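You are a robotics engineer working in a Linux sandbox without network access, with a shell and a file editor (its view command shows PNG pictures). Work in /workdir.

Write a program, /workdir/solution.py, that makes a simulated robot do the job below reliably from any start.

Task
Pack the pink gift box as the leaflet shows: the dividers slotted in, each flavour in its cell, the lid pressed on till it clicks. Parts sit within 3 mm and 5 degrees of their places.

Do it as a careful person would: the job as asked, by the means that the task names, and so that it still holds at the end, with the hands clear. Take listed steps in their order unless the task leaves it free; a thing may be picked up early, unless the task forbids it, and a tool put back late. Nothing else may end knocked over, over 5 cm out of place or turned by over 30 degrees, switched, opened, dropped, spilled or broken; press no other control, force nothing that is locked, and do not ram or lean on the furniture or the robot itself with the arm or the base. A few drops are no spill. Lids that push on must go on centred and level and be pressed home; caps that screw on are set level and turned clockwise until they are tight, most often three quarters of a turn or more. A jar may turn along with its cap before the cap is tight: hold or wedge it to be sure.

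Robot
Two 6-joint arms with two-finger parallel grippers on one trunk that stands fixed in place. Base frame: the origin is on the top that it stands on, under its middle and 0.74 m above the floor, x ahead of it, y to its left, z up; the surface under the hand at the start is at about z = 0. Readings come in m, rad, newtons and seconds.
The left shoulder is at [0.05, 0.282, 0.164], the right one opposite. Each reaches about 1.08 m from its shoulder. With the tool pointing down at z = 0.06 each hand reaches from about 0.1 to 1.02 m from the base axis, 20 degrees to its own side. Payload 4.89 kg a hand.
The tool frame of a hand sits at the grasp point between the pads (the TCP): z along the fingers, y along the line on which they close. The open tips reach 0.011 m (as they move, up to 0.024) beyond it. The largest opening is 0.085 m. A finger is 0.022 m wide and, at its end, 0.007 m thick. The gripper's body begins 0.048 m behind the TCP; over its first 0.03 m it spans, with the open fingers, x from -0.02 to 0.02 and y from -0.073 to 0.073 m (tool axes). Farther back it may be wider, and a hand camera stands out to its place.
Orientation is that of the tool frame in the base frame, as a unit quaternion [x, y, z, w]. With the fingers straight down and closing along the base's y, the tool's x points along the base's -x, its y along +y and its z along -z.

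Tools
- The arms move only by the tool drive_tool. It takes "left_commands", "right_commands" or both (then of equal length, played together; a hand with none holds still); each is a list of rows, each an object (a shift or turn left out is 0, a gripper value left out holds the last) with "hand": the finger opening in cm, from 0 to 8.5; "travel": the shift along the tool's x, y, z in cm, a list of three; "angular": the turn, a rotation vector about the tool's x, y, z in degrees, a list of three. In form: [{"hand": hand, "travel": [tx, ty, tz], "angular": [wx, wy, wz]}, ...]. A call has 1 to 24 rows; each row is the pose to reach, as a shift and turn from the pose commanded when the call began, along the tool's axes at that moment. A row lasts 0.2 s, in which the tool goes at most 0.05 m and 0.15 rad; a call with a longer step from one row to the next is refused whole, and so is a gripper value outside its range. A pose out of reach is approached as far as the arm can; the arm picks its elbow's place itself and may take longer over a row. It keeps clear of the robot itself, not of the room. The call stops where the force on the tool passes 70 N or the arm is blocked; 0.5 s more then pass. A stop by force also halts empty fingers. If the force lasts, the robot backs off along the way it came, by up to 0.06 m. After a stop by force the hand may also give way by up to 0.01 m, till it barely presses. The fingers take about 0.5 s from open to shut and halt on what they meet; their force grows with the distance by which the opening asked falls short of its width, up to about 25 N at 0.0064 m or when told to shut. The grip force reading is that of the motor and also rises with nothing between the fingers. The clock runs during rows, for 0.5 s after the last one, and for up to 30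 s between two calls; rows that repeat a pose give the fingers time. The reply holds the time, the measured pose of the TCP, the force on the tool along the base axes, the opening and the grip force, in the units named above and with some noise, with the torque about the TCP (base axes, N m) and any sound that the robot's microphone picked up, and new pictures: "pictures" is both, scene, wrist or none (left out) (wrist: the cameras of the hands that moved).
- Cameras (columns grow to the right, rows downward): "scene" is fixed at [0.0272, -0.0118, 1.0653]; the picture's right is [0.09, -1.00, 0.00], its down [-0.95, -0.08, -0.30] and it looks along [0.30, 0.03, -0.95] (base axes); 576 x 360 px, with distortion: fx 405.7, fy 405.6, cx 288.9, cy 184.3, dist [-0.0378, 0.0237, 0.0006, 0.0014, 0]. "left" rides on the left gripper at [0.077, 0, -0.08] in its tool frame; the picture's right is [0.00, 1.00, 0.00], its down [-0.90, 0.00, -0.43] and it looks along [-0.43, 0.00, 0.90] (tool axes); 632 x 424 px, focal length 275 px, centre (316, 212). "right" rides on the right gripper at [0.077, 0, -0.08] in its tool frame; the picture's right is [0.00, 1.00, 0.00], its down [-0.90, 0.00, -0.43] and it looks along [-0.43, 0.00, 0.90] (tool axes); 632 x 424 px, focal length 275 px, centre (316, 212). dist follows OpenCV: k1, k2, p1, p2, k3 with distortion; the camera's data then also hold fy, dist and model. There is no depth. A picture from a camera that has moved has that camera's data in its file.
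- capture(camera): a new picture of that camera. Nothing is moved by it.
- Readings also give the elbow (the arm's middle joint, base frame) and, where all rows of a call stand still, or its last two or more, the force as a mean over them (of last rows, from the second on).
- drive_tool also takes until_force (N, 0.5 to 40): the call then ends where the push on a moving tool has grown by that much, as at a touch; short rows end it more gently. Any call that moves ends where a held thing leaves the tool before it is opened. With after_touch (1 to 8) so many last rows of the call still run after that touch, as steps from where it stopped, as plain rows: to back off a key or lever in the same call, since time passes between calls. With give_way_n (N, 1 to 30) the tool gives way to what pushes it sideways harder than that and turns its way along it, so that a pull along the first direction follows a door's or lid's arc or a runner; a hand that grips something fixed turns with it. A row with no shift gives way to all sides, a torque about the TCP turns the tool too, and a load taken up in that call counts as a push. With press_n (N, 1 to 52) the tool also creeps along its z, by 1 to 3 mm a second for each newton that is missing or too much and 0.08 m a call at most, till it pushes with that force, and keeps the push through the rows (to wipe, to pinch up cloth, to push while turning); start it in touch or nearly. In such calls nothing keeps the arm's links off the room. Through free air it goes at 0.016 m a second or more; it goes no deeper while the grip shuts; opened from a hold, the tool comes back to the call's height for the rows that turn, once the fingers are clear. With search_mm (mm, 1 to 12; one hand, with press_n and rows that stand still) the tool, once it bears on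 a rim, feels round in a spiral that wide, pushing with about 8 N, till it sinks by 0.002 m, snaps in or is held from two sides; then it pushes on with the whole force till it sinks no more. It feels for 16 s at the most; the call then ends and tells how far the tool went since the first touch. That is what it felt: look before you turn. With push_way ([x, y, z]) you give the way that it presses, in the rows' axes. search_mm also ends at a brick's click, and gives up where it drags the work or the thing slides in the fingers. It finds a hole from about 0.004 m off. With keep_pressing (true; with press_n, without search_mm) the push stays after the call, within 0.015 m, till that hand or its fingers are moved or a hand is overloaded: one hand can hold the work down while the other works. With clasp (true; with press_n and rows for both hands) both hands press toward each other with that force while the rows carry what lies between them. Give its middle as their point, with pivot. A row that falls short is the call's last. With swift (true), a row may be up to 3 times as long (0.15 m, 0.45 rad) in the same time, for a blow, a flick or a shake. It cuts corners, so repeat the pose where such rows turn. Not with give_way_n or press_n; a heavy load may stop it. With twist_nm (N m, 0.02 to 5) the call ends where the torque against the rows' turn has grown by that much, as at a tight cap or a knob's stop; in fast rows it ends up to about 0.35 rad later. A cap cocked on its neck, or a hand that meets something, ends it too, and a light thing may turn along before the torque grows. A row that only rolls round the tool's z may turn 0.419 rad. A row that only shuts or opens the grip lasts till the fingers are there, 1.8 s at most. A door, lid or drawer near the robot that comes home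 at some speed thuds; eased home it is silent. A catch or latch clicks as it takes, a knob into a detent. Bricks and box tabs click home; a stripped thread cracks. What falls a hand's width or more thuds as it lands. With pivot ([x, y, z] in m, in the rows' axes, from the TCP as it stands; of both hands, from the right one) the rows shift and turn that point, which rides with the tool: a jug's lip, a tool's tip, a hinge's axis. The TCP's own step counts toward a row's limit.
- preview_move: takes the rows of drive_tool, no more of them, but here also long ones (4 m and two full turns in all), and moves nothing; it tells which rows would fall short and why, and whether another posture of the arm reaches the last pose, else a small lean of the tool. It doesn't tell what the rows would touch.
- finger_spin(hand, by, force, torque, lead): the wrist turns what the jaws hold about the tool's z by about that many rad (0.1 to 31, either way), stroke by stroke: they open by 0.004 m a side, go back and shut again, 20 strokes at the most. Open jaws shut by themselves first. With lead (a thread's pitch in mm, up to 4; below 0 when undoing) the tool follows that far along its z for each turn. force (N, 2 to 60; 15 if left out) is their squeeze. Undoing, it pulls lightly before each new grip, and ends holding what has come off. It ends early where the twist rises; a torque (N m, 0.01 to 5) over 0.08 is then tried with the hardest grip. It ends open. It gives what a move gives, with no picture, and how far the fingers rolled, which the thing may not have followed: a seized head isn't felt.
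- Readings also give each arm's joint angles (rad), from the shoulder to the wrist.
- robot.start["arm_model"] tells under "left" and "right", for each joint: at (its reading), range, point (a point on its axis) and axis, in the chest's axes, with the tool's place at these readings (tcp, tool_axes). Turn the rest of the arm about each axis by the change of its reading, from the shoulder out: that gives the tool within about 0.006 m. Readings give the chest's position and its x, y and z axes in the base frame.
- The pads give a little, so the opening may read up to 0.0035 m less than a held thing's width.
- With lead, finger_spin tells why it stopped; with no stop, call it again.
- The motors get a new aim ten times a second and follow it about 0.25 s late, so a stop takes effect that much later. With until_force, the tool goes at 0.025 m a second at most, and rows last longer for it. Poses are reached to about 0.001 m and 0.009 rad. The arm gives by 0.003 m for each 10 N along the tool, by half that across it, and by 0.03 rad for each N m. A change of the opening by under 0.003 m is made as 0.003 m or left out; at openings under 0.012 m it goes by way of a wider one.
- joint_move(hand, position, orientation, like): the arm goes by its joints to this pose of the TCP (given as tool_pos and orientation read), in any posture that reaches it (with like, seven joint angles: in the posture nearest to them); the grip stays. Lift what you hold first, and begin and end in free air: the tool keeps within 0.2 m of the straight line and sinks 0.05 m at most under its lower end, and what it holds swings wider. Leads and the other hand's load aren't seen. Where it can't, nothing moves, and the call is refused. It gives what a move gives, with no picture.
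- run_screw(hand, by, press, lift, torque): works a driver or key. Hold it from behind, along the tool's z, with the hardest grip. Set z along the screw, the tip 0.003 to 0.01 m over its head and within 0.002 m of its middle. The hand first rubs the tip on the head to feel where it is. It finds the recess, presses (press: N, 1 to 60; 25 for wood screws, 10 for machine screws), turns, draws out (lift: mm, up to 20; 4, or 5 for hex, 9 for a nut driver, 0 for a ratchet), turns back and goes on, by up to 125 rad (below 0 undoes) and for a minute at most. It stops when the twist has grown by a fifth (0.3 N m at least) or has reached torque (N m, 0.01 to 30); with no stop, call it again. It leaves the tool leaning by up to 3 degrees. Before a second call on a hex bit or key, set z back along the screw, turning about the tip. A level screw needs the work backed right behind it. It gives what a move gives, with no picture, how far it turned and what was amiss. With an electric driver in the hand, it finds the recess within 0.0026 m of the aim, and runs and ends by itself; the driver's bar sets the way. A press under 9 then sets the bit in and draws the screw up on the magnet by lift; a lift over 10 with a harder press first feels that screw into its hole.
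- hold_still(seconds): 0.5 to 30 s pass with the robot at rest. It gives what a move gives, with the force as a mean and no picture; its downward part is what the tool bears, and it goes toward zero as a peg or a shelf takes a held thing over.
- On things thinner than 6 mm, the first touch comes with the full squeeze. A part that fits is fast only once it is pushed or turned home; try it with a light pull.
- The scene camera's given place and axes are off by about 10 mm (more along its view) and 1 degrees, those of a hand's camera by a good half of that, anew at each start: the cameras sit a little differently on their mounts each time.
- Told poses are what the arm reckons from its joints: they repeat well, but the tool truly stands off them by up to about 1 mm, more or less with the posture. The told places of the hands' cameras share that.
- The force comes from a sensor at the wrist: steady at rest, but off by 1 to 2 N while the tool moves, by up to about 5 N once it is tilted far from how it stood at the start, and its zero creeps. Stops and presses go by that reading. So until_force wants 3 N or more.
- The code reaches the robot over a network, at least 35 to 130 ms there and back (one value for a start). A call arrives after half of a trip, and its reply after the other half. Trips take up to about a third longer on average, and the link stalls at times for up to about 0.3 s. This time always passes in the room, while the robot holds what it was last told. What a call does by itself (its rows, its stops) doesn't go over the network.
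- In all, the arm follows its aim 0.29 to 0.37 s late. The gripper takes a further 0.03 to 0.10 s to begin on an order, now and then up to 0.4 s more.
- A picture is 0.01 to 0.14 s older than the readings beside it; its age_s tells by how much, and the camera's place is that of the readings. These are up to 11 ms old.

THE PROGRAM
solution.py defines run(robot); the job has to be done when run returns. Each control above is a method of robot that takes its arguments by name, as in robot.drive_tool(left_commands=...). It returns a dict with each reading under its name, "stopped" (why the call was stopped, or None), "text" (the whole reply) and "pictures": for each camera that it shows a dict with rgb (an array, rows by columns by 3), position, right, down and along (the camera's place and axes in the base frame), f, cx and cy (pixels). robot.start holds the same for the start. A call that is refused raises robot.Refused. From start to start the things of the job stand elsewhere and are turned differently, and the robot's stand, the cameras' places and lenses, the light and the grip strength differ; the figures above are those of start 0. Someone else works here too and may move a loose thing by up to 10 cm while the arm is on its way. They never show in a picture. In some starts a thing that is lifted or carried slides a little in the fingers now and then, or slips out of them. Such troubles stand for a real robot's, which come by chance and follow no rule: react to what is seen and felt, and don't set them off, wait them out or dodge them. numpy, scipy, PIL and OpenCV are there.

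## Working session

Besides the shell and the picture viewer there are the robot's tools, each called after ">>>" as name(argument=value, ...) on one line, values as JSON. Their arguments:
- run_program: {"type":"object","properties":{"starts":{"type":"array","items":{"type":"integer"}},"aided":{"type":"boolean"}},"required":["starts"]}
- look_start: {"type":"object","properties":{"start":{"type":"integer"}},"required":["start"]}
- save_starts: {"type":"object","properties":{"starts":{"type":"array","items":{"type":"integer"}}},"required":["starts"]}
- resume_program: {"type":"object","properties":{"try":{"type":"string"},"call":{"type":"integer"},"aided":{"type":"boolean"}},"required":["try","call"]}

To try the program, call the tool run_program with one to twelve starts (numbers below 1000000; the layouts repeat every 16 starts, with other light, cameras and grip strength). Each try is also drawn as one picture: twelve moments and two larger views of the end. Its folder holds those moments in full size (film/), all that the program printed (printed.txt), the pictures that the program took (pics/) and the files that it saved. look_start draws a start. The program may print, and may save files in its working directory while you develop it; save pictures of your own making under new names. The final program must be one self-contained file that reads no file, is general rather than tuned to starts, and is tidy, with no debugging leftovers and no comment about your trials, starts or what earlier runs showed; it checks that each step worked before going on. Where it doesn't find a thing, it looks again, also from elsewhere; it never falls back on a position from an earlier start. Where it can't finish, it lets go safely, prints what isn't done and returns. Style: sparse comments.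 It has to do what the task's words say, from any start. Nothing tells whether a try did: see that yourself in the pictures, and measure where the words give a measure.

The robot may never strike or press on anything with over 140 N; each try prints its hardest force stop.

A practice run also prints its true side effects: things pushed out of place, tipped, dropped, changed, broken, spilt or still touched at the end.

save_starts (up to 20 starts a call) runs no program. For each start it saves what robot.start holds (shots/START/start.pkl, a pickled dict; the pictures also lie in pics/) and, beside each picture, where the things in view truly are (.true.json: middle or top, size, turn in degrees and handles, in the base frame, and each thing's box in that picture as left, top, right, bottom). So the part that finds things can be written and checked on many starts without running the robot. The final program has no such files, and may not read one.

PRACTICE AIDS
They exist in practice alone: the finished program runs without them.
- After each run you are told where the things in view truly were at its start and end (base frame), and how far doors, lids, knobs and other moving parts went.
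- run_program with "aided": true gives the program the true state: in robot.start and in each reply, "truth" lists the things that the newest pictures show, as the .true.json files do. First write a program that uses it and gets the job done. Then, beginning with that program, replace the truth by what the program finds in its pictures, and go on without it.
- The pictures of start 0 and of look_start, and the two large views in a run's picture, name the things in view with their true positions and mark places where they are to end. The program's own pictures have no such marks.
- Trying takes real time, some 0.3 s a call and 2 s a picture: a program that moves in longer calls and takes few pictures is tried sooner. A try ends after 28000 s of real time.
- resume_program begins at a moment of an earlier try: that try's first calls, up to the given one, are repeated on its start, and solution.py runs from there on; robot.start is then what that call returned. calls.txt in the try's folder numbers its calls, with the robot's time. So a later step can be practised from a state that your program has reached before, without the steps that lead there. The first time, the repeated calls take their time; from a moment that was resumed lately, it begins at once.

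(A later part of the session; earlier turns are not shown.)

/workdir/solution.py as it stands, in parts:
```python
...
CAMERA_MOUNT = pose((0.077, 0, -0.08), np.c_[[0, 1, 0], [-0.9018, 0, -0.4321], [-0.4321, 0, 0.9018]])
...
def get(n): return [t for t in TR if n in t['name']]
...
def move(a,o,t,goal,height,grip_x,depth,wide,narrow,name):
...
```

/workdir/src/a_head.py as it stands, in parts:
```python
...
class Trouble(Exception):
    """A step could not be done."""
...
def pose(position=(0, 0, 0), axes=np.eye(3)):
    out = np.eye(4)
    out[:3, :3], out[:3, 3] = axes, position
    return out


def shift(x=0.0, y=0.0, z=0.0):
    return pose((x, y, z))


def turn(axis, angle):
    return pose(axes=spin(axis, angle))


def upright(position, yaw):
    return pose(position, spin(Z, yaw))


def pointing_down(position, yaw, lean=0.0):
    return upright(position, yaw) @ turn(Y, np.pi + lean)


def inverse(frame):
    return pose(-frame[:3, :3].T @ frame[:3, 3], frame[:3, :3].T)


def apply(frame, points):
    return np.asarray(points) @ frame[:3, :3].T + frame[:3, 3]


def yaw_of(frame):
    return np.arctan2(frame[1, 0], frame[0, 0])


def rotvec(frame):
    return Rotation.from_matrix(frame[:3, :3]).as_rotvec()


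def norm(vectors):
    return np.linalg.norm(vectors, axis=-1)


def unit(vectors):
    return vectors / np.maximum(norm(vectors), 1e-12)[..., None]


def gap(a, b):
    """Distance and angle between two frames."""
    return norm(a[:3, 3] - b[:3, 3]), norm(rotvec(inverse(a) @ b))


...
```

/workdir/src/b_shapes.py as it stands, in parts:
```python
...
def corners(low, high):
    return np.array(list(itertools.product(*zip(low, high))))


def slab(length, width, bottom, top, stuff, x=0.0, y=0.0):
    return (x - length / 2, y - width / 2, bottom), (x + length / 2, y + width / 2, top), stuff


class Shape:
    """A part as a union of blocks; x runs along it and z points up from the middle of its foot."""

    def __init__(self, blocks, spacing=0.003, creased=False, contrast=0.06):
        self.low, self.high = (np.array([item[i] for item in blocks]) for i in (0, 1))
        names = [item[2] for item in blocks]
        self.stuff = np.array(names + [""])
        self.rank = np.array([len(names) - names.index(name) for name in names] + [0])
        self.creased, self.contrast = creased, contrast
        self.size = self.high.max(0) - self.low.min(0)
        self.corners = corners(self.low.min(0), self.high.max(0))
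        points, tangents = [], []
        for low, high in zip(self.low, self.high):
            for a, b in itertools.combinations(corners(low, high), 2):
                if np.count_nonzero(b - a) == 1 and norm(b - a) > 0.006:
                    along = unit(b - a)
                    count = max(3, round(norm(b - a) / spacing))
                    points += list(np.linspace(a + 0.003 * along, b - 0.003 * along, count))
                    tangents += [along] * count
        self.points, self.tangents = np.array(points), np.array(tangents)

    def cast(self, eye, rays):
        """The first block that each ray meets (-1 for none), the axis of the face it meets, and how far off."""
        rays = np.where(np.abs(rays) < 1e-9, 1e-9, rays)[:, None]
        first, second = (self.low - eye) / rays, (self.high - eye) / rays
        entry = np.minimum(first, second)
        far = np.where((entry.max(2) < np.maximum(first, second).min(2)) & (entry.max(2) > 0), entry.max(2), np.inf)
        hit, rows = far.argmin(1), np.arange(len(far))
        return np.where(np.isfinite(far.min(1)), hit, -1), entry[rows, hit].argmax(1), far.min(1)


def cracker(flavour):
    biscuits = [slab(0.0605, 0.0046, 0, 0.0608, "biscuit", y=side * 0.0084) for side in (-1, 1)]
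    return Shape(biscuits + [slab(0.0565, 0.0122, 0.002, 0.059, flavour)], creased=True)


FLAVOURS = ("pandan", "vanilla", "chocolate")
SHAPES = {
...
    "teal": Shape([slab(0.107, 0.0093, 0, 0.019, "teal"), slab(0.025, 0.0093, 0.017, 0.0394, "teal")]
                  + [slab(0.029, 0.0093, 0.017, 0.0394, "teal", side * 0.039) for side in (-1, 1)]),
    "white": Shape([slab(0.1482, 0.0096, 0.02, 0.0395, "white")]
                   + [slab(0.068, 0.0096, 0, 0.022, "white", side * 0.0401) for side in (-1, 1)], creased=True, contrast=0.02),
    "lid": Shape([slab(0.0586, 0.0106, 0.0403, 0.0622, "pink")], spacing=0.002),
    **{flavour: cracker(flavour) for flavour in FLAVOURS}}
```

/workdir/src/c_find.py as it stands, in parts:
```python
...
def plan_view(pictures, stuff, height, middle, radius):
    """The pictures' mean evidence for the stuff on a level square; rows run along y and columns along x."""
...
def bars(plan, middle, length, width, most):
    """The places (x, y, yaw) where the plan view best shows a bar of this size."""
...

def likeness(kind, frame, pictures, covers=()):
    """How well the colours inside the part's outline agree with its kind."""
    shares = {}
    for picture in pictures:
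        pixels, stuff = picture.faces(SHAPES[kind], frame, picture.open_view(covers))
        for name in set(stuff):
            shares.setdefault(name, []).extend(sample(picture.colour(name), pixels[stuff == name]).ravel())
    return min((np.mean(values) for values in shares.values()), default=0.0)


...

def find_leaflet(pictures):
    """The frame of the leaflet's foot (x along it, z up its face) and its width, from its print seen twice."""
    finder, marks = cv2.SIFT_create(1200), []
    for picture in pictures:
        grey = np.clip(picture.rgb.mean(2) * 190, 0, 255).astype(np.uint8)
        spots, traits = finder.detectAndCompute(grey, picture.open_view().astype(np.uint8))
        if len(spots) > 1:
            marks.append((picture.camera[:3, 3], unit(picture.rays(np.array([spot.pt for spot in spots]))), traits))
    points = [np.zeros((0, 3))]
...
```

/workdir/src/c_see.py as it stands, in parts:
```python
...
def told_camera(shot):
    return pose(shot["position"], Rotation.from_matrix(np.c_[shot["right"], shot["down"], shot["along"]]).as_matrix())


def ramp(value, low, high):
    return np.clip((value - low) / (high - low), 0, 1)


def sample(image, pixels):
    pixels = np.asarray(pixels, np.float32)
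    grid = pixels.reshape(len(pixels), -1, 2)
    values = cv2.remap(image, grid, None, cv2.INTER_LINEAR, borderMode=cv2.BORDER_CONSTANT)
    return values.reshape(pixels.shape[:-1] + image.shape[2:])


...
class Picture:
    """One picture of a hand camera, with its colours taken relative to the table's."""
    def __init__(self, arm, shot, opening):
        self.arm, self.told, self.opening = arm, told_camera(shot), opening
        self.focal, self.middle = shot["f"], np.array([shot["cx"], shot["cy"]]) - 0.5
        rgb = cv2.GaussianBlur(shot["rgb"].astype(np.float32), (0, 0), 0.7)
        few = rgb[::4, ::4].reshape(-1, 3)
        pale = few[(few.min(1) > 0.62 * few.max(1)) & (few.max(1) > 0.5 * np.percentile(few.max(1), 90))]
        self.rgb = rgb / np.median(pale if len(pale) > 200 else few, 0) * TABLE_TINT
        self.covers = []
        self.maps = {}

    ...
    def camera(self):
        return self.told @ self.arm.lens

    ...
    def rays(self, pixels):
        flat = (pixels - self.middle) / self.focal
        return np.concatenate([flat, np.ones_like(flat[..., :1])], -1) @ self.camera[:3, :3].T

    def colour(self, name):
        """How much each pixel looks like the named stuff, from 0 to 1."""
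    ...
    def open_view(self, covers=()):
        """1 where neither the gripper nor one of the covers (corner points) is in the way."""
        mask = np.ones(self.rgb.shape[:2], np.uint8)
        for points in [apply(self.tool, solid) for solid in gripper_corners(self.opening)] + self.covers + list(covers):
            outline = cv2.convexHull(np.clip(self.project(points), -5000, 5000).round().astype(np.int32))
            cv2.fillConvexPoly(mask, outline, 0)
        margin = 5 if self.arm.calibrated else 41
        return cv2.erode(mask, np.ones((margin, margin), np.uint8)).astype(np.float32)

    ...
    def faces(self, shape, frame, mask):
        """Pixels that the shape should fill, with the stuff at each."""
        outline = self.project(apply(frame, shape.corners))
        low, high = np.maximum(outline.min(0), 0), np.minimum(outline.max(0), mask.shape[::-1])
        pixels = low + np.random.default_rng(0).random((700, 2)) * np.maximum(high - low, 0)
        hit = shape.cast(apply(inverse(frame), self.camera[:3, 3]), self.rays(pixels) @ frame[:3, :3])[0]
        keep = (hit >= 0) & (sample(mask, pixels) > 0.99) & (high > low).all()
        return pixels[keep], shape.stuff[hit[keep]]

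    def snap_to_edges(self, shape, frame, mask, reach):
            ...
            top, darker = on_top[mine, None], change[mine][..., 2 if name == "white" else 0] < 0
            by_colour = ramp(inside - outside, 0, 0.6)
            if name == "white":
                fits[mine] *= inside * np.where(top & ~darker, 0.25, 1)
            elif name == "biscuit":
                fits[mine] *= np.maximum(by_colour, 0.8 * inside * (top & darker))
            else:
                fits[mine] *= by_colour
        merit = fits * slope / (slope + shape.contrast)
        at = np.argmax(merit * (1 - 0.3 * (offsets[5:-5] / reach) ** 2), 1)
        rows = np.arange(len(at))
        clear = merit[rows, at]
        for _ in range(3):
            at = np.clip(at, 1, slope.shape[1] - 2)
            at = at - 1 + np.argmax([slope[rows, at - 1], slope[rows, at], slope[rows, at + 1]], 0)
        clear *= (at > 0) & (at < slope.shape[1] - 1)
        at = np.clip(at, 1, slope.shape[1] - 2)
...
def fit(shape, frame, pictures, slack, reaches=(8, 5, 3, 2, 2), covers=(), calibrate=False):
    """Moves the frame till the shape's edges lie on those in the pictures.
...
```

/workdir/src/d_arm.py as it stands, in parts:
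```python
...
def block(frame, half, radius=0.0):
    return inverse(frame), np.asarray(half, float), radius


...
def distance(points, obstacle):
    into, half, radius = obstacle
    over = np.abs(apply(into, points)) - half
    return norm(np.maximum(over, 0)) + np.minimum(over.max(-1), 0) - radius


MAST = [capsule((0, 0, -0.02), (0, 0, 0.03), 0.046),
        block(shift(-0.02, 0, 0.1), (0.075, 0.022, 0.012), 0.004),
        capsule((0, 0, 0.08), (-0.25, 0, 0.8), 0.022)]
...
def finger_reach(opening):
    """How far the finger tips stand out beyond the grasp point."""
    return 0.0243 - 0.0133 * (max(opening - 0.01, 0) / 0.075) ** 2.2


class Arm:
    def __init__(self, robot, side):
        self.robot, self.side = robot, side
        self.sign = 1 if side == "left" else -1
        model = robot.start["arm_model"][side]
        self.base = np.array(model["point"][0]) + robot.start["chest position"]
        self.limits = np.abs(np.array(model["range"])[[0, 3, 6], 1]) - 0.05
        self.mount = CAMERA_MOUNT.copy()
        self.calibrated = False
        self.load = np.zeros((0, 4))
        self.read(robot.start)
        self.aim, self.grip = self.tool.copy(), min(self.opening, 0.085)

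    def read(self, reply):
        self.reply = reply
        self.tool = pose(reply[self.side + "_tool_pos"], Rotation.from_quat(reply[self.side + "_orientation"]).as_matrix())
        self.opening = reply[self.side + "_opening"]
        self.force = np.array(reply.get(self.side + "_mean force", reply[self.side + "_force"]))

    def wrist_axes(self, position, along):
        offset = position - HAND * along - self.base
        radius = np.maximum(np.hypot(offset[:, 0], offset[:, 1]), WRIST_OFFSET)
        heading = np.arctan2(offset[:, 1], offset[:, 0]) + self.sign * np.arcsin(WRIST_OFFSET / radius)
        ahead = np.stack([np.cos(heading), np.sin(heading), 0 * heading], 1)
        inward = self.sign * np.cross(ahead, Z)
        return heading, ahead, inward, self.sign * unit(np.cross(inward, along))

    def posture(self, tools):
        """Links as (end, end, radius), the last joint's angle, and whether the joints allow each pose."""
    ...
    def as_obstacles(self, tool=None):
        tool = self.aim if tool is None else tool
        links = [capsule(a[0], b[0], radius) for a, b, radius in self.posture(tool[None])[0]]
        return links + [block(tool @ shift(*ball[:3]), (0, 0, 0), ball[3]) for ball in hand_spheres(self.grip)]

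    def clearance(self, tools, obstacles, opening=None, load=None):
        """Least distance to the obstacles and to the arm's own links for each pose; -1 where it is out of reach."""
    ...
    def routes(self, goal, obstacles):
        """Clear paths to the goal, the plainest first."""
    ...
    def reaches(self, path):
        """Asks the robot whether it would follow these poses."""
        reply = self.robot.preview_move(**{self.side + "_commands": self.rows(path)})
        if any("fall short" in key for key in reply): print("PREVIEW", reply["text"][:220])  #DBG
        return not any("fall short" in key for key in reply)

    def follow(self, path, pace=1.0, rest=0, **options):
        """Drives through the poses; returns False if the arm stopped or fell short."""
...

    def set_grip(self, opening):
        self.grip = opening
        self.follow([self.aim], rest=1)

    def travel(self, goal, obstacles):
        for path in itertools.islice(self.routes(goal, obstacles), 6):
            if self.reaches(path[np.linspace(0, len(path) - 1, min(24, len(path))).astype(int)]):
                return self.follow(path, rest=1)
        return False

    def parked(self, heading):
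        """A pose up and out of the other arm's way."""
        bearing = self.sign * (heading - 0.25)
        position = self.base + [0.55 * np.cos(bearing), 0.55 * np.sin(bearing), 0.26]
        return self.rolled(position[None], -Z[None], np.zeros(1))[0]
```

View /workdir/pics/p1.png

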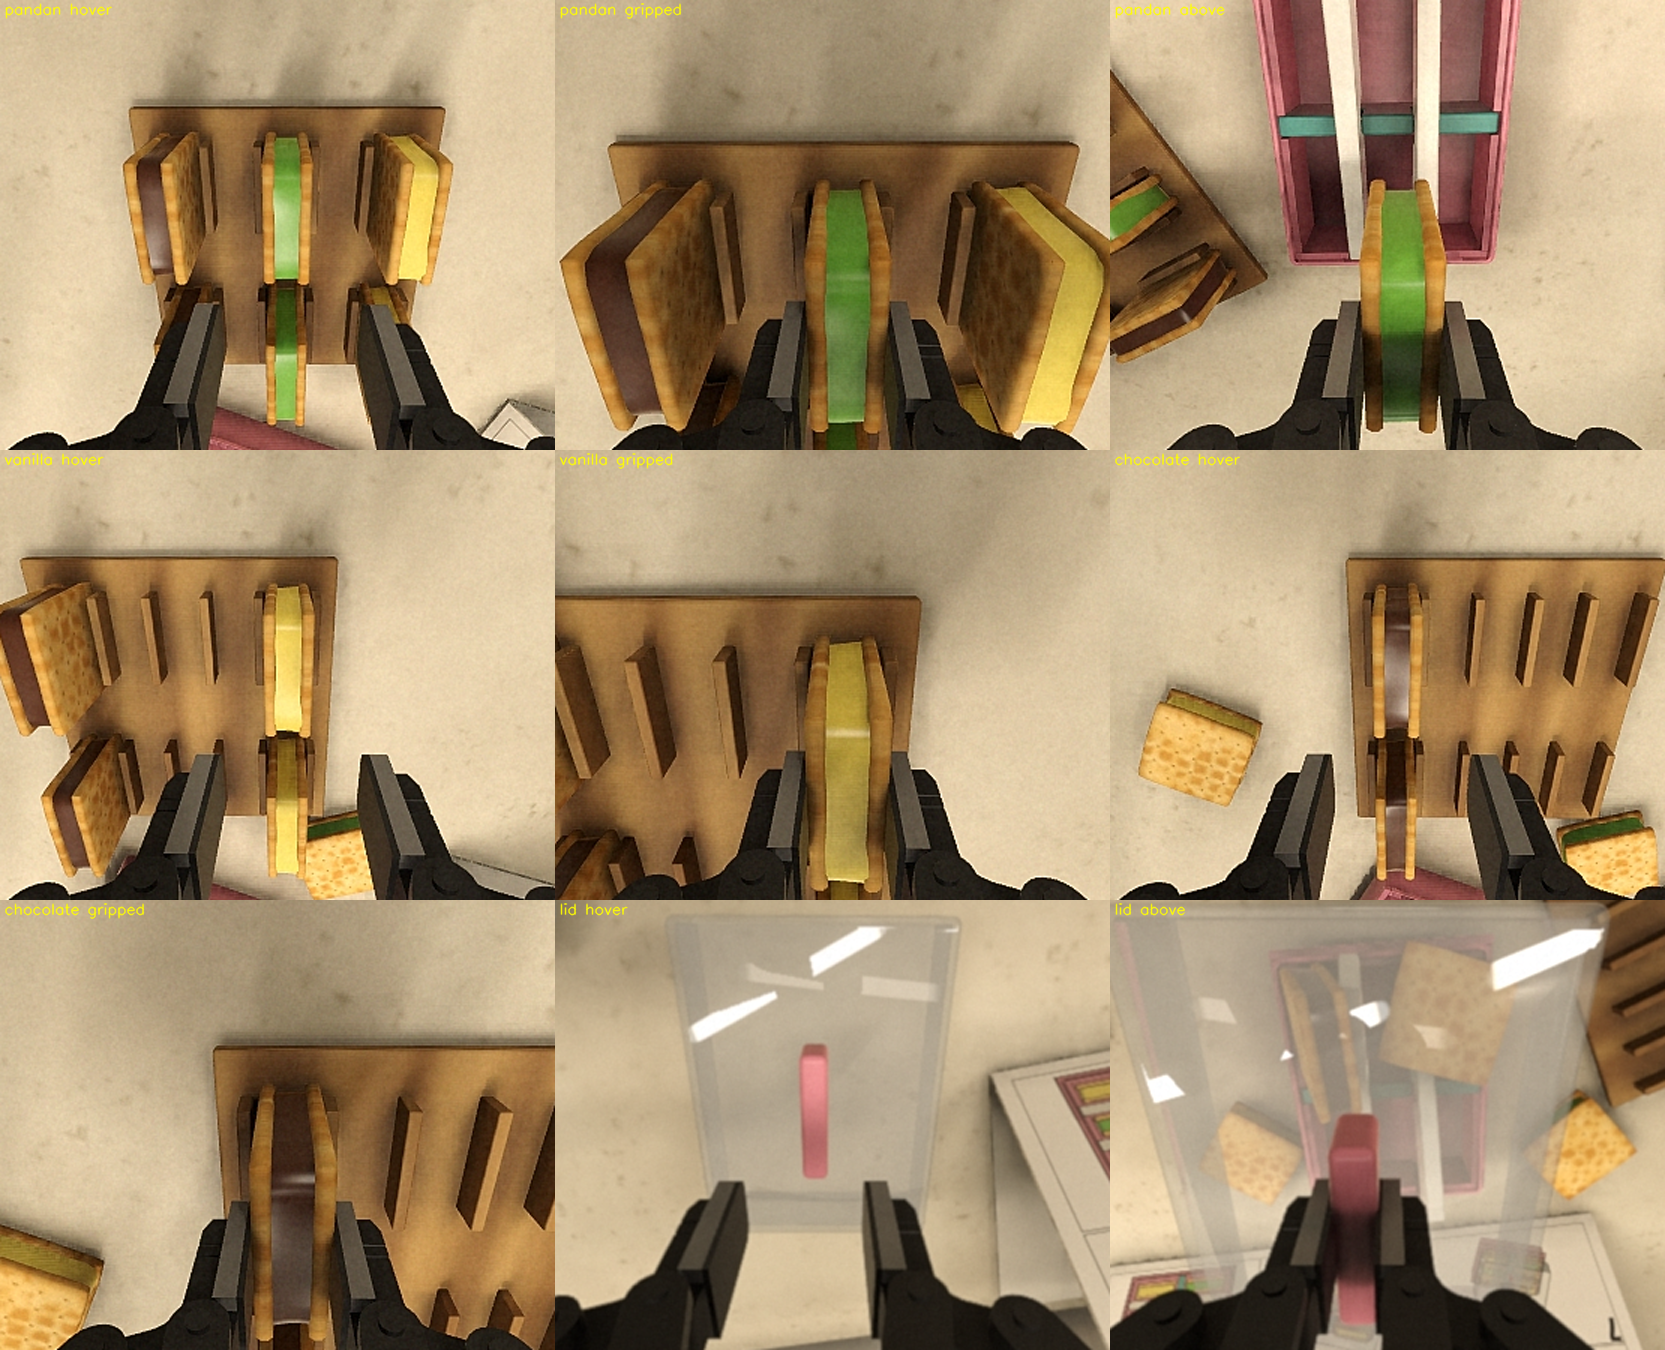

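```bash
cd /workdir && python - <<'EOF'
s=open('src/b_shapes.py').read()
s=s[:s.index('class Shape')]+'''class Shape:
    """A part as a union of blocks; x runs along it and z points up from the middle of its foot.

    What lies below hidden is not looked for in pictures.
    """

    def __init__(self, blocks, spacing=0.003, creased=False, hidden=-1.0):
        self.blocks, self.spacing, self.creased, self.hidden = blocks, spacing, creased, hidden
        self.low, self.high = (np.array([item[i] for item in blocks]) for i in (0, 1))
        names = [item[2] for item in blocks]
        self.stuff = np.array(names + [""])
        self.rank = np.array([len(names) - names.index(name) for name in names] + [0])
        self.size = self.high.max(0) - self.low.min(0)
        self.top = self.high[:, 2].max()
        self.corners = corners(self.low.min(0), self.high.max(0))
        self.middle = self.corners.mean(0)
        points, tangents = [], []
        for low, high in zip(self.low, self.high):
            for a, b in itertools.combinations(corners(low, high), 2):
                if np.count_nonzero(b - a) == 1 and norm(b - a) > 0.006:
                    along = unit(b - a)
                    count = max(3, round(norm(b - a) / spacing))
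                    points += list(np.linspace(a + 0.003 * along, b - 0.003 * along, count))
                    tangents += [along] * count
        shown = np.array(points)[:, 2] > hidden
        self.points, self.tangents = np.array(points)[shown], np.array(tangents)[shown]

    def above(self, height):
        return Shape(self.blocks, self.spacing, self.creased, height)

'''+s[s.index('    def cast('):s.index('def cracker(')]+'''def cracker(flavour):
    biscuits = [slab(0.0595, 0.0048, 0, 0.0605, "biscuit", y=side * 0.00805) for side in (-1, 1)]
    return Shape(biscuits + [slab(0.0566, 0.0113, 0.002, 0.0591, flavour)], creased=True)


FLAVOURS = ("pandan", "vanilla", "chocolate")
SHAPES = {
    "box": Shape([slab(0.156, 0.1151, 0.042, 0.045, "pink"), slab(0.1641, 0.1231, 0.0321, 0.0328, "pink"),
                  slab(0.1537, 0.1127, 0, 0.042, "pink")], spacing=0.005),
    "teal": Shape([slab(0.1063, 0.0093, 0, 0.0184, "teal"), slab(0.0245, 0.0093, 0.017, 0.0392, "teal")]
                  + [slab(0.0284, 0.0093, 0.017, 0.0392, "teal", side * 0.03895) for side in (-1, 1)]),
    "white": Shape([slab(0.148, 0.0096, 0.02, 0.0392, "white")]
                   + [slab(0.068, 0.0096, 0, 0.022, "white", side * 0.04) for side in (-1, 1)], creased=True),
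    "lid": Shape([slab(0.0583, 0.0113, 0.0406, 0.0623, "pink")], spacing=0.002),
    **{flavour: cracker(flavour) for flavour in FLAVOURS}}
BULK = {"box": (0.164, 0.123, 0.046), "teal": (0.108, 0.01, 0.04), "white": (0.149, 0.01, 0.04),
        "lid": (0.163, 0.122, 0.04), **dict.fromkeys(FLAVOURS, (0.061, 0.022, 0.061))}

# The leaflet's steps, each with the part's place in the box's frame.
FLOOR, RIM, LID_SEAT = 0.004, 0.046, 0.033
FROM_ABOVE = (("vanilla", "chocolate"), ("chocolate", "pandan"), ("pandan", "vanilla"))
STEPS = ([("teal", upright((0, 0, FLOOR), np.pi / 2))]
         + [("white", shift(0, side * 0.0185, FLOOR)) for side in (-1, 1)]
         + [(flavour, shift(0.0765 * (row.index(flavour) - 0.5), 0.037 * (1 - number), FLOOR))
            for flavour in FLAVOURS for number, row in enumerate(FROM_ABOVE) if flavour in row]
         + [("lid", shift(z=LID_SEAT))])


'''
open('src/b_shapes.py','w').write(s)
s=open('src/c_see.py').read()
s=s.replace('''        hit = shape.cast(apply(inverse(frame), self.camera[:3, 3]), self.rays(pixels) @ frame[:3, :3])[0]
        keep = (hit >= 0) & (sample(mask, pixels) > 0.99) & (high > low).all()
''','''        eye, rays = apply(inverse(frame), self.camera[:3, 3]), self.rays(pixels) @ frame[:3, :3]
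        hit, _, far = shape.cast(eye, rays)
        keep = (hit >= 0) & (eye[2] + np.minimum(far, 9) * rays[:, 2] > shape.hidden) & (sample(mask, pixels) > 0.99)
''').replace("slope / (slope + shape.contrast)",'slope / (slope + np.where(stuff == "white", 0.02, 0.06)[:, None])')
s=s.replace("        self.covers = []\n","").replace(" + self.covers + list(covers)"," + list(covers)")
open('src/c_see.py','w').write(s)

s=open('src/c_find.py').read()
s=s[:s.index('def likeness(')]+'''def likeness(shape, frame, pictures, covers=()):
    """How well the colours inside the shape's outline agree with it."""
    shares = {}
    for picture in pictures:
        pixels, stuff = picture.faces(shape, frame, picture.open_view(covers))
        for name in set(stuff):
            shares.setdefault(name, []).extend(sample(picture.colour(name), pixels[stuff == name]).ravel())
    return min((np.mean(values) for values in shares.values()), default=0.0)


def match(shape, frame, pictures, slack, reaches=(8, 5, 3, 2), covers=()):
    """How sure it is, from 0 to 1, that the shape is near the frame, and its fitted frame."""
    frame, quality = fit(shape, frame, pictures, slack, reaches, covers)
    match.last = quality, likeness(shape, frame, pictures, covers)  #DBG
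    return quality * ramp(likeness(shape, frame, pictures, covers), 0.15, 0.6), frame


def is_lying(frame):
    return abs(frame[2, 1]) > 0.6


def match_loose(kind, frame, pictures, covers=()):
    shape, slack = SHAPES[kind], (0.01, 0.01, 0.004, 0.01, 0.05, 0.1)
    if kind in ("box", "lid"):
        slack = 0.01, 0.01, 0, 0, 0, 0.1
    elif is_lying(frame):
        slack = 0.01, 0.004, 0.01, 0.05, 0.1, 0.05
    elif kind in FLAVOURS:
        shape, slack = shape.above(0.02), (0.01, 0.01, 0.003, 0.01, 0.01, 0.1)
    return match(shape, frame, pictures, slack, covers=covers)


def middle_of(kind, frame):
    return apply(frame, SHAPES[kind].middle)


def overlap(kind, a, b):
    """Whether two frames would put parts of this kind into each other."""
    spine = apply(inverse(a) @ b, np.linspace(-0.5, 0.5, 9)[:, None] * X * BULK[kind] + SHAPES[kind].middle)
    return (np.abs(spine - SHAPES[kind].middle) < np.add(BULK[kind], 0.016) / 2).all(1).any()


def find(kind, pictures, middle, radius, lying=False, covers=()):
    """The likeliest frames of parts of this kind, as (sureness, frame), the best first."""
    shape = SHAPES[kind]
    length, thick = shape.size[:2]
    if lying:
        stuff, width, height = shape.stuff[0], shape.top, thick
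        rests = [turn(Z, flip) @ shift(0, width / 2, thick / 2) @ turn(X, np.pi / 2) for flip in (0, np.pi)]
    else:
        foot = 0.008 if kind in FLAVOURS else 0
        stuff, width, height = shape.stuff[-2], 0.012 if foot else thick, shape.top + foot
        rests = [shift(z=foot)]
    places = bars(plan_view(pictures, stuff, height, middle, radius), middle, length, width, 8)
    found = [match_loose(kind, upright((x, y, 0), yaw) @ rest, pictures, covers) for x, y, yaw in places for rest in rests]
    return distinct(kind, found)


def distinct(kind, found):
    best = []
    for sure, frame in sorted(found, key=lambda item: -item[0]):
        if not any(overlap(kind, frame, other) for _, other in best):
            best.append((sure, frame))
    return best


'''+s[s.index('def find_leaflet('):]+'\n\n'
open('src/c_find.py','w').write(s)

s=open('src/d_arm.py').read()
s=s.replace('''        self.mount = CAMERA_MOUNT.copy()
        self.calibrated = False
        self.load = np.zeros((0, 4))
        self.read(robot.start)
''','''        self.lens, self.calibrated = np.eye(4), False
        self.load = np.zeros((0, 4))
        self.bias = np.zeros(3), np.eye(3)
        self.read(robot.start)
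        self.mount = inverse(self.tool) @ told_camera(robot.start["pictures"][side])
''')
s=s.replace('''        self.tool = pose(reply[self.side + "_tool_pos"], Rotation.from_quat(reply[self.side + "_orientation"]).as_matrix())
''','''        self.told = pose(reply[self.side + "_tool_pos"], Rotation.from_quat(reply[self.side + "_orientation"]).as_matrix())
        self.tool = pose(self.told[:3, 3] + self.bias[0], self.bias[1] @ self.told[:3, :3])
''')
s=s.replace('''    def wrist_axes(''','''    def look(self):
        """Takes a picture and ties the pose readings to the camera's."""
        picture = Picture(self, self.robot.capture(camera=self.side)["pictures"][self.side], self.opening)
        self.tool, self.aim = picture.tool, picture.tool
        self.bias = self.tool[:3, 3] - self.told[:3, 3], self.tool[:3, :3] @ self.told[:3, :3].T
        return picture

    def wrist_axes(''')
s=s.replace('''    def set_grip(''','''    def settle(self, goal):
        """Goes to a near pose and takes out what the arm misses it by."""
        for _ in range(4):
            if not self.follow([goal], pace=0.5, rest=1):
                raise Trouble("the hand was stopped")
            far, angle = gap(self.tool, goal)
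            if far < 0.0003 and angle < 0.003:
                return
            self.aim = self.tool
        print("settle", far, angle)  #DBG

    def set_grip(''')
open('src/d_arm.py','w').write(s)
EOF
cat > src/e_job.py <<'EOF'
# ---------------------------------------------------------------- the job

TABLE = block(shift(0.3, 0, -0.5), (2, 2, 0.5))
CLUTTER = block(shift(0.3, 0, -0.5), (2, 2, 0.572))
WORK_MIDDLE, WORK_RADIUS = np.array([0.3, 0.0]), 0.58
NEAR_PARK, FAR_PARK = 0.9, 2.65
HOVER = 0.08
# How deep the fingers take a part, how far from its middle, and the openings to hold and to release it.
GRIPS = {"teal": (0.019, 0.0, 0.0, 0.024), "white": (0.019, 0.021, 0.0, 0.024), "lid": (0.019, 0.0, 0.0, 0.026),
         **dict.fromkeys(FLAVOURS, (0.015, 0.0, 0.017, 0.027))}


def solids(kind, frame):
    length, width, height = BULK[kind]
    if kind == "box":
        return ([block(frame @ shift(side * 0.0768, 0, 0.023), (0.0053, 0.0615, 0.023)) for side in (-1, 1)]
                + [block(frame @ shift(0, side * 0.056, 0.023), (0.082, 0.0055, 0.023)) for side in (-1, 1)])
    body = [block(frame @ shift(z=height / 2), (length / 2, width / 2, height / 2))]
    return body + [block(frame @ shift(z=0.051), (0.03, 0.006, 0.012))] * (kind == "lid")


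def load_spheres(kind, hold):
    length, width, height = BULK[kind]
    radius = min(width / 2, 0.011)
    grid = itertools.product(np.linspace(-1, 1, 5) * (length / 2 - radius), {radius - width / 2, width / 2 - radius},
                             (radius, height - radius))
    points = apply(hold, list(grid))
    return np.c_[points, np.full(len(points), radius)]


def camera_at(arm, position, yaw, lean=0.3):
    tool = pointing_down((0, 0, 0), yaw, lean)
    return shift(*(position - apply(tool, arm.mount[:3, 3]))) @ tool


class Job:
    def __init__(self, robot):
        self.robot = robot
        self.arms = [Arm(robot, "right"), Arm(robot, "left")]
        self.arm = self.arms[0]
        self.leaflet = [block(shift(0.7, 0, 0.14), (0.26, 0.6, 0.14))]
        self.box = None
        self.loose = {kind: [] for kind in GRIPS}
        self.packed = []
        self.held = None
        self.surveys = 0

    # ---- moving

    def other(self, arm):
        return self.arms[arm is self.arms[0]]

    def fixtures(self):
        return MAST + self.leaflet + [TABLE]

    def things(self):
        known = [(kind, frame) for kind, found in self.loose.items() for sure, frame in found if sure > 0.5]
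        known += [(kind, self.box @ place) for kind, place in self.packed] + [("box", self.box)]
        return [solid for kind, frame in known for solid in solids(kind, frame)]

    def try_go(self, arm, goal):
        obstacles = MAST + self.leaflet + [CLUTTER] + self.other(arm).as_obstacles()
        for path in itertools.islice(arm.routes(goal, obstacles), 6):
            if arm.reaches(path[np.linspace(0, len(path) - 1, min(24, len(path))).astype(int)]):
                arm.move(path, rest=1)
                return True
        return False

    def go(self, arm, goal):
        if not self.try_go(arm, goal):
            raise Trouble("no clear way for the arm")

    def work_with(self, arm, heading=NEAR_PARK):
        """Parks the other arm."""
        other, self.arm = self.other(arm), arm
        if gap(other.aim, other.parked(heading))[0] > 0.02 and not self.try_go(other, other.parked(heading)):
            self.go(arm, arm.parked(NEAR_PARK))
            self.go(other, other.parked(heading))

    # ---- looking

    def views(self, arm, tools):
        return [arm.look() for tool in tools if self.try_go(arm, tool)]

    def survey(self, arm):
        """Pictures of the whole table, from other places each time."""
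        spots = [(0.4, 0.3, 0), (0.32, 0.17, -2.2), (0.3, -0.08, -1.57), (0.36, -0.05, 0)]
        jitter = np.random.default_rng(self.surveys).uniform(-1, 1, (len(spots), 3)) * (0.05, 0.08, 0.6) * (self.surveys > 1)
        self.surveys += 1
        return self.views(arm, [camera_at(arm, (x, arm.sign * y, 0.44), arm.sign * yaw) for x, y, yaw in spots + jitter])

    def calibrate(self, arm):
        """Finds how the arm's camera really sits, from several views of the box. Returns a survey."""
        slack = 0.02, 0.02, 0, 0, 0, 0.1
        for _ in range(4):
            arm.lens, arm.calibrated = np.eye(4), False
            survey = self.survey(arm)
            plan = plan_view(survey, "pink", 0.04, WORK_MIDDLE, WORK_RADIUS)
            for x, y, yaw in bars(plan, WORK_MIDDLE, *SHAPES["box"].size[:2], 3):
                arm.lens = np.eye(4)
                box, quality = fit(SHAPES["box"], upright((x, y, 0), yaw), survey, slack, (20, 12, 8, 4, 3), calibrate=True)
                print("rough box", box[:2, 3], quality)  #DBG
                if quality > 0.5:
                    break
            else:
                continue
            tools = [pointing_down((*box[:2, 3], height), yaw_of(box) + quarter * np.pi / 2)
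                     for quarter, height in enumerate((0.13, 0.17, 0.13, 0.17))]
            close = self.views(arm, sorted(tools, key=lambda tool: arm.posture(tool[None])[1][0]))
            box = fit(SHAPES["box"], box, survey + close, slack, (16, 8, 4), calibrate=True)[0]
            arm.calibrated = True
            box = fit(SHAPES["box"], box, survey + close, slack, (4, 3, 2), calibrate=True)[0]
            print("calibrated", arm.side, arm.lens[:3, 3] * 1000, np.degrees(rotvec(arm.lens)), [fit(SHAPES["box"], box, [picture], [1e-6] * 6, (3,))[1] for picture in close])  #DBG
            if len(close) > 1 and all(fit(SHAPES["box"], box, [picture], [1e-6] * 6, (3,))[1] > 0.75 for picture in close):
                self.place_box(box)
                return survey
        raise Trouble("the box was not found")

    def place_box(self, frame):
        """Keeps the same end of the box in front, for it looks alike both ways round."""
        last = -Y if self.box is None else self.box[:3, 0]
        self.box = frame if frame[:3, 0] @ last > 0 else frame @ turn(Z, np.pi)

    def note(self, kind, pictures, middle=WORK_MIDDLE, radius=WORK_RADIUS):
        """Replaces what is known of the loose parts of a kind within the radius."""
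        found = find(kind, pictures, middle, radius)
        if kind != "lid":
            found += find(kind, pictures, middle, radius, lying=True)
        found = [(sure, frame) for sure, frame in distinct(kind, found) if sure > 0.25 and self.may_be_loose(kind, frame)]
        found += [(sure, frame) for sure, frame in self.loose[kind] if norm(frame[:2, 3] - middle[:2]) > radius]
        wanted = sum(step[0] == kind for step in STEPS) - sum(step[0] == kind for step in self.packed)
        found = distinct(kind, found)
        self.loose[kind] = found[:wanted] + [(min(sure, 0.5), frame) for sure, frame in found[wanted:]]
        print("noted", kind, [(round(sure, 2), frame[:3, 3].round(3).tolist(), "lying" * int(is_lying(frame))) for sure, frame in found])  #DBG

    def may_be_loose(self, kind, frame):
        if any(distance(middle_of(kind, frame), obstacle) < 0.012 for obstacle in self.leaflet + MAST):
            return False
        return not any(name == kind and overlap(kind, frame, self.box @ place) and frame[2, 3] < 0.015 and not is_lying(frame)
                       for name, place in self.packed)

    def take_stock(self):
        for arm in self.arms:
            arm.move([shift(z=max(0, 0.4 - arm.aim[2, 3])) @ arm.aim])
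        survey = []
        for arm in self.arms[::-1]:
            self.work_with(arm)
            survey += self.calibrate(arm)
            leaflet = find_leaflet(survey)
            if leaflet:
                foot, width = leaflet
                self.leaflet = [block(foot @ shift(0, 0.05, 0.155), (max(0.43 - width / 2, 0.22), 0.055, 0.16))]
        for kind in self.loose:
            self.note(kind, survey)

    def covers(self, picture):
        parts = [(kind, self.box @ place) for kind, place in self.packed if kind in FLAVOURS]
        if self.held:
            parts.append((self.held[0], picture.tool @ self.held[1]))
        return [apply(frame, SHAPES[kind].corners) for kind, frame in parts]

    def see_box(self, picture):
        """Updates the box's place from a picture; False if it is not where it was."""
        sure, box = match(SHAPES["box"], self.box, [picture], (0.01, 0.01, 0, 0, 0, 0.1), covers=self.covers(picture))
        print("box", np.round(match.last, 2), (box - self.box)[:2, 3] * 1000, np.degrees(yaw_of(inverse(self.box) @ box)))  #DBG
        if sure > 0.55:
            self.box = box
        return sure > 0.55

    def seek_box(self):
        for attempt in range(4):
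            pictures = self.survey(self.arm) if attempt else self.views_around(self.box[:3, 3])
            for sure, box in find("box", pictures, WORK_MIDDLE, WORK_RADIUS)[:1]:
                if sure > 0.5:
                    return self.place_box(box)
        raise Trouble("the box was not found")

    def views_around(self, point):
        tools = []
        for yaw, side in ((-1.2, -1), (0, 0), (1.2, 1)):
            position = max(point[0] - 0.04, 0.22), point[1] - 0.06 * side, 0.36 if point[0] < 0.35 else 0.44
            tools.append(camera_at(self.arm, position, yaw))
        return self.views(self.arm, tools)

    # ---- picking

    def grasps(self, kind):
        """Ways to hold a standing part, as (cost, the tool in the part's frame)."""
        depth, offset = GRIPS[kind][:2]
        for lean, flip in itertools.product((0, 0.2, -0.2, 0.4, -0.4), (0, np.pi)):
            tip = pointing_down((-offset, 0, SHAPES[kind].top - depth + 0.008 * abs(lean)), 0, lean)
            yield 0.03 * abs(lean), turn(Z, flip) @ tip @ shift(z=-finger_reach(0.015))

    def room_at(self, arm, tool, opening, obstacles):
        """The hand's clearance down to a pose; the fingers may come near the things themselves."""
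        tools = [tool, shift(z=HOVER) @ tool]
        return min(arm.clearance(tools, self.fixtures()[:-1] + obstacles, opening, np.zeros((0, 4))).min(),
                   0.025 if arm.clearance(tools[:1], self.things() + [TABLE], opening, np.zeros((0, 4)))[0] > 0 else -1)

    def plans(self, kind, frame, place):
        """Ways to pick the part and set it in, as (arm, the other's heading, tool at the pick, opening), best first."""
        plans = []
        for arm, heading in itertools.product(self.arms, (NEAR_PARK, FAR_PARK)):
            other = self.other(arm)
            parked = other.as_obstacles(other.parked(heading))[:8]
            change = 0.004 * (arm is not self.arm) + 0.002 * (gap(other.aim, other.parked(heading))[0] > 0.02)
            for cost, grasp in self.grasps(kind):
                at_box = max(self.room_at(arm, self.box @ place @ turn(Z, flip) @ grasp, GRIPS[kind][3], parked) for flip in (0, np.pi))
                for spare in (0.022, 0.008):
                    opening = SHAPES[kind].size[1] + spare
                    room = min(at_box, self.room_at(arm, frame @ grasp, opening, parked))
                    if room > 0:
                        plans.append((cost + change - room - 0.5 * spare, arm, heading, frame @ grasp, opening))
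                        break
        return [plan[1:] for plan in sorted(plans, key=lambda plan: plan[0])]

    def fetch(self, kind, place):
        searches = 0
        for _ in range(14):
            if not self.loose[kind]:
                if searches == 3:
                    break
                searches += 1
                self.note(kind, self.survey(self.arm))
                continue
            sure, frame = self.loose[kind].pop(0)
            for arm, heading, tool, opening in self.plans(kind, frame, place)[:8]:
                self.work_with(arm, heading)
                arm.set_grip(opening)
                if self.try_go(arm, shift(z=HOVER) @ tool) and arm.reaches([tool]):
                    break
            else:
                print("no plan", kind, frame[:3, 3])  #DBG
                continue
            seen, fitted = match_loose(kind, frame, [arm.look()])
            print("close", kind, arm.side, heading, np.round(match.last, 2), (inverse(frame) @ fitted)[:3, 3] * 1000, np.degrees(rotvec(inverse(frame) @ fitted)))  #DBG
            if seen < 0.35:
                if sure > 0.5:
                    self.note(kind, self.views_around(frame[:3, 3]), frame[:2, 3], 0.2)
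            elif gap(frame, fitted)[0] > 0.007:
                self.loose[kind].insert(0, (sure, fitted))
            else:
                return self.pick(arm, kind, fitted, fitted @ inverse(frame) @ tool)
        raise Trouble("it was not found within reach")

    def pick(self, arm, kind, frame, tool):
        self.loose[kind].insert(0, (1.0, frame))
        arm.move([shift(z=0.04) @ tool])
        if not arm.follow([tool], pace=0.06, until_force=5):
            raise Trouble("the fingers met something")
        arm.set_grip(GRIPS[kind][2])
        print("gripped", arm.opening, arm.reply[arm.side + "_finger_force"], arm.force)  #DBG
        if abs(arm.opening - SHAPES[kind].size[1]) > 0.004 or arm.reply[arm.side + "_finger_force"] < 4:
            raise Trouble("the fingers did not get it")
        self.loose[kind].pop(0)
        self.hold(kind, inverse(arm.tool) @ frame)
        arm.move([shift(z=0.025) @ tool], pace=0.25)
        arm.move([shift(z=0.095 - frame[2, 3]) @ tool])

    def hold(self, kind, frame):
        self.held = kind, frame
        self.arm.load = load_spheres(kind, frame)

    def see_held(self, picture):
        """Measures how the part sits between the fingers."""
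        kind, hold = self.held
        sure, frame = match(SHAPES[kind], picture.tool @ hold, [picture], (0.004, 0.001, 0.003, 0.005, 0.05, 0.01), (10, 6, 4, 3, 2))
        change = inverse(picture.tool @ hold) @ frame  #DBG
        print("held", np.round(match.last, 2), change[:3, 3] * 1000, np.degrees(rotvec(change)))  #DBG
        if sure < 0.3:
            raise Trouble("it does not sit in the fingers as it should")
        self.hold(kind, inverse(picture.tool) @ frame)

    # ---- setting in

    def bring(self, place):
        """Carries the held part over its place; returns the place, turned the way that suits the arm."""
        arm, kind = self.arm, self.held[0]
        for _ in range(4):
            parked = self.other(arm).as_obstacles()[:8]
            ways = []
            for turned in (place, place @ turn(Z, np.pi)):
                tool = self.box @ turned @ inverse(self.held[1])
                rolls = arm.posture(np.array([arm.aim, tool]))[1]
                room = self.room_at(arm, tool, GRIPS[kind][3], parked)
                if room > 0:
                    ways.append((0.001 * abs(rolls[1] - rolls[0]) - room, turned, shift(z=0.09 - place[2, 3]) @ tool))
            turned = next((turned for _, turned, tool in sorted(ways, key=lambda way: way[0]) if self.try_go(arm, tool)), None)
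            if turned is None:
                raise Trouble("it cannot be set in with this grip")
            picture, aimed = arm.look(), self.box @ turned @ inverse(self.held[1])
            self.see_held(picture)
            if not self.see_box(picture):
                self.seek_box()
            elif max(np.multiply(gap(aimed, self.box @ turned @ inverse(self.held[1])), (1, 0.1))) < 0.004:
                return turned
        raise Trouble("the box or the part keeps moving")

    def line_up(self, place, height):
        arm = self.arm
        for _ in range(4):
            arm.settle(shift(z=height) @ self.box @ place @ inverse(self.held[1]))
            picture = arm.look()
            self.see_held(picture)
            if not self.see_box(picture):
                return False
            goal = shift(z=height) @ self.box @ place @ inverse(self.held[1])
            if max(np.multiply(gap(arm.tool, goal), (1, 0.1))) < 0.0015:
                arm.settle(goal)
                return True
        return False

    def lower(self, seat, heights):
        """Lowers the hand by stages towards the seat; returns the height left where the part met something."""
        arm = self.arm
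        free = arm.force[2]
        for height in heights:
            goal = shift(z=height) @ seat
            arrived = arm.follow([goal], pace=0.025, rest=2, until_force=4)
            print("   lower %.4f" % height, (arm.tool - goal)[:3, 3] * 1000, np.degrees(rotvec(arm.tool @ inverse(goal))), arm.force, arm.reply[arm.side + "_ft_torque"], arrived)  #DBG
            if arm.force[2] - free > 1.8 or (not arrived and arm.tool[2, 3] > goal[2, 3] + 0.001):
                break
        return arm.tool[2, 3] - seat[2, 3]

    def set_in(self, place):
        arm, kind = self.arm, self.held[0]
        entry = RIM - place[2, 3]
        place = self.bring(place)
        for x, y, yaw in [(0, 0, 0), (0, 0, 0), (1, 0, 0), (-1, 0, 0), (0, 1, 0), (0, -1, 0), (0, 0, 1), (0, 0, -1)]:
            if not self.line_up(place @ upright((0.0009 * x, 0.0007 * y, 0), 0.008 * yaw), entry + 0.005):
                arm.move([shift(z=0.04) @ arm.aim])
                place = self.bring(place)
                continue
            seat = shift(z=-entry - 0.005) @ arm.aim
            seat = self.box @ place @ upright((0.0009 * x, 0.0007 * y, 0), 0.008 * yaw) @ inverse(self.held[1])
            if kind == "lid":
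                return self.press_lid(seat)
            if self.lower(seat, (entry - 0.003, entry - 0.007, 0.017, 0.003, 0.0005, -0.002)) < 0.003:
                return self.release()
            arm.move([shift(z=entry + 0.005) @ seat], pace=0.2)
        raise Trouble("it does not go in")

    def press_lid(self, seat):
        arm = self.arm
        for height in np.arange(0.014, -0.02, -0.0015):  #DBG
            arm.follow([shift(z=height) @ seat], rest=2)  #DBG
            print("   lid %.4f" % height, (arm.tool - seat)[:3, 3] * 1000, arm.force, arm.reply[arm.side + "_ft_torque"], [(k, v) for k, v in arm.reply.items() if not k.startswith(("left", "right", "chest", "t", "pic"))])  #DBG
            if arm.force[2] > 50: break  #DBG
        arm.follow([shift(z=0.001) @ arm.tool], rest=2)  #DBG
        self.release()

    def release(self):
        arm, kind = self.arm, self.held[0]
        arm.set_grip(GRIPS[kind][3])
        self.held, arm.load = None, np.zeros((0, 4))
        arm.move([shift(z=0.025) @ arm.aim], pace=0.25)
        arm.move([shift(z=HOVER - 0.025) @ arm.aim], rest=1)

    def is_seated(self, kind, place, pictures):
        shape = SHAPES[kind].above(0.047 if kind in FLAVOURS else 0.036)
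        sure, frame = match(shape, self.box @ place, pictures, (0.003, 0.003, 0.004, 0.01, 0.05, 0.05))
        off = inverse(self.box @ place) @ frame
        print("seated", kind, np.round(match.last, 2), off[:3, 3] * 1000, np.degrees(rotvec(off)))  #DBG
        return sure > 0.3

    def pack(self, kind, place):
        self.fetch(kind, place)
        self.set_in(place)
        picture = self.arm.look()
        self.packed.append((kind, place))
        self.see_box(picture)
        self.is_seated(kind, place, [picture])


def run(robot):
    job = Job(robot)
    job.take_stock()
    for kind, place in STEPS:
        print("==", kind)  #DBG
        job.pack(kind, place)
EOF
python - <<'EOF'
s=open('/workdir/src/d_arm.py').read()
s=s.replace('''    def settle(''','''    def move(self, path, pace=1.0, rest=0):
        if not self.follow(path, pace, rest):
            raise Trouble("the hand was stopped on its way")

    def settle(''').replace('''            if not self.follow([goal], pace=0.5, rest=1):
                raise Trouble("the hand was stopped")
''','''            self.move([goal], pace=0.5, rest=1)
''')
s=s[:s.index('    def travel(')]+s[s.index('    def parked('):]+'\n'
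open('/workdir/src/d_arm.py','w').write(s)
EOF
cat > dev/wrap.py <<'EOF'


import pickle, sys, traceback, time
np.set_printoptions(precision=2, suppress=True, linewidth=200, legacy='1.25')
LOG = []
_run = run
class Spy:
    def __init__(s, r): s.r = r; s.start = r.start; s.Refused = r.Refused; s.n = 0
    def __getattr__(s, k):
        f = getattr(s.r, k)
        def g(**kw):
            rep = f(**kw); s.n += 1; s.last = rep
            odd = [(a, b) for a, b in rep.items() if not a.startswith(('left', 'right', 'chest', 'pictures', 'truth', 'text', 'stopped')) and a != 't']
            if odd and k != 'preview_move': print('  ODD', s.n, k, str(odd)[:400])
            return rep
        return g
_look = Arm.look
def look(self):
    p = _look(self); rep = self.robot.last; j = JOB[0]
    LOG.append(dict(side=self.side, pic=rep['pictures'][self.side], opening=self.opening, truth=rep.get('truth'), lens=self.lens.copy(), mount=self.mount.copy(),
                    box=j.box, held=j.held, packed=list(j.packed), call=self.robot.n, name=sys._getframe(1).f_code.co_name))
    print('  [pic %d call %d %s]' % (len(LOG) - 1, self.robot.n, LOG[-1]['name']))
    return p
Arm.look = look
JOB = []
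_init = Job.__init__
def init(self, robot): JOB.append(self); _init(self, robot)
Job.__init__ = init
def run(robot):
    out = sys.stdout; sys.stdout = open('out.txt', 'w', buffering=1); t0 = time.time()
    try: _run(Spy(robot))
    except BaseException: traceback.print_exc(file=sys.stdout)
    print('END cpu %.0f real %.0f' % (time.process_time(), time.time() - t0))
    for l in LOG: l['final'] = {a.side: a.lens for a in JOB[0].arms}
    pickle.dump(LOG, open('log.pkl', 'wb'))
    sys.stdout = out
    print(''.join(open('out.txt').readlines()[-3:])[-400:])
EOF
cat > build.sh <<'EOF'
#!/bin/bash
cd /workdir
if [ "$1" = final ]; then cat src/a_head.py src/b_shapes.py src/c_see.py src/c_find.py src/d_arm.py src/e_job.py | grep -v '#DBG$' > solution.py
else cat src/a_head.py src/b_shapes.py src/c_see.py src/c_find.py src/d_arm.py src/e_job.py dev/wrap.py > solution.py; fi
python -m py_compile solution.py && wc -l solution.py
EOF
chmod +x build.sh && ./build.sh
```

```text
1161 solution.py
```

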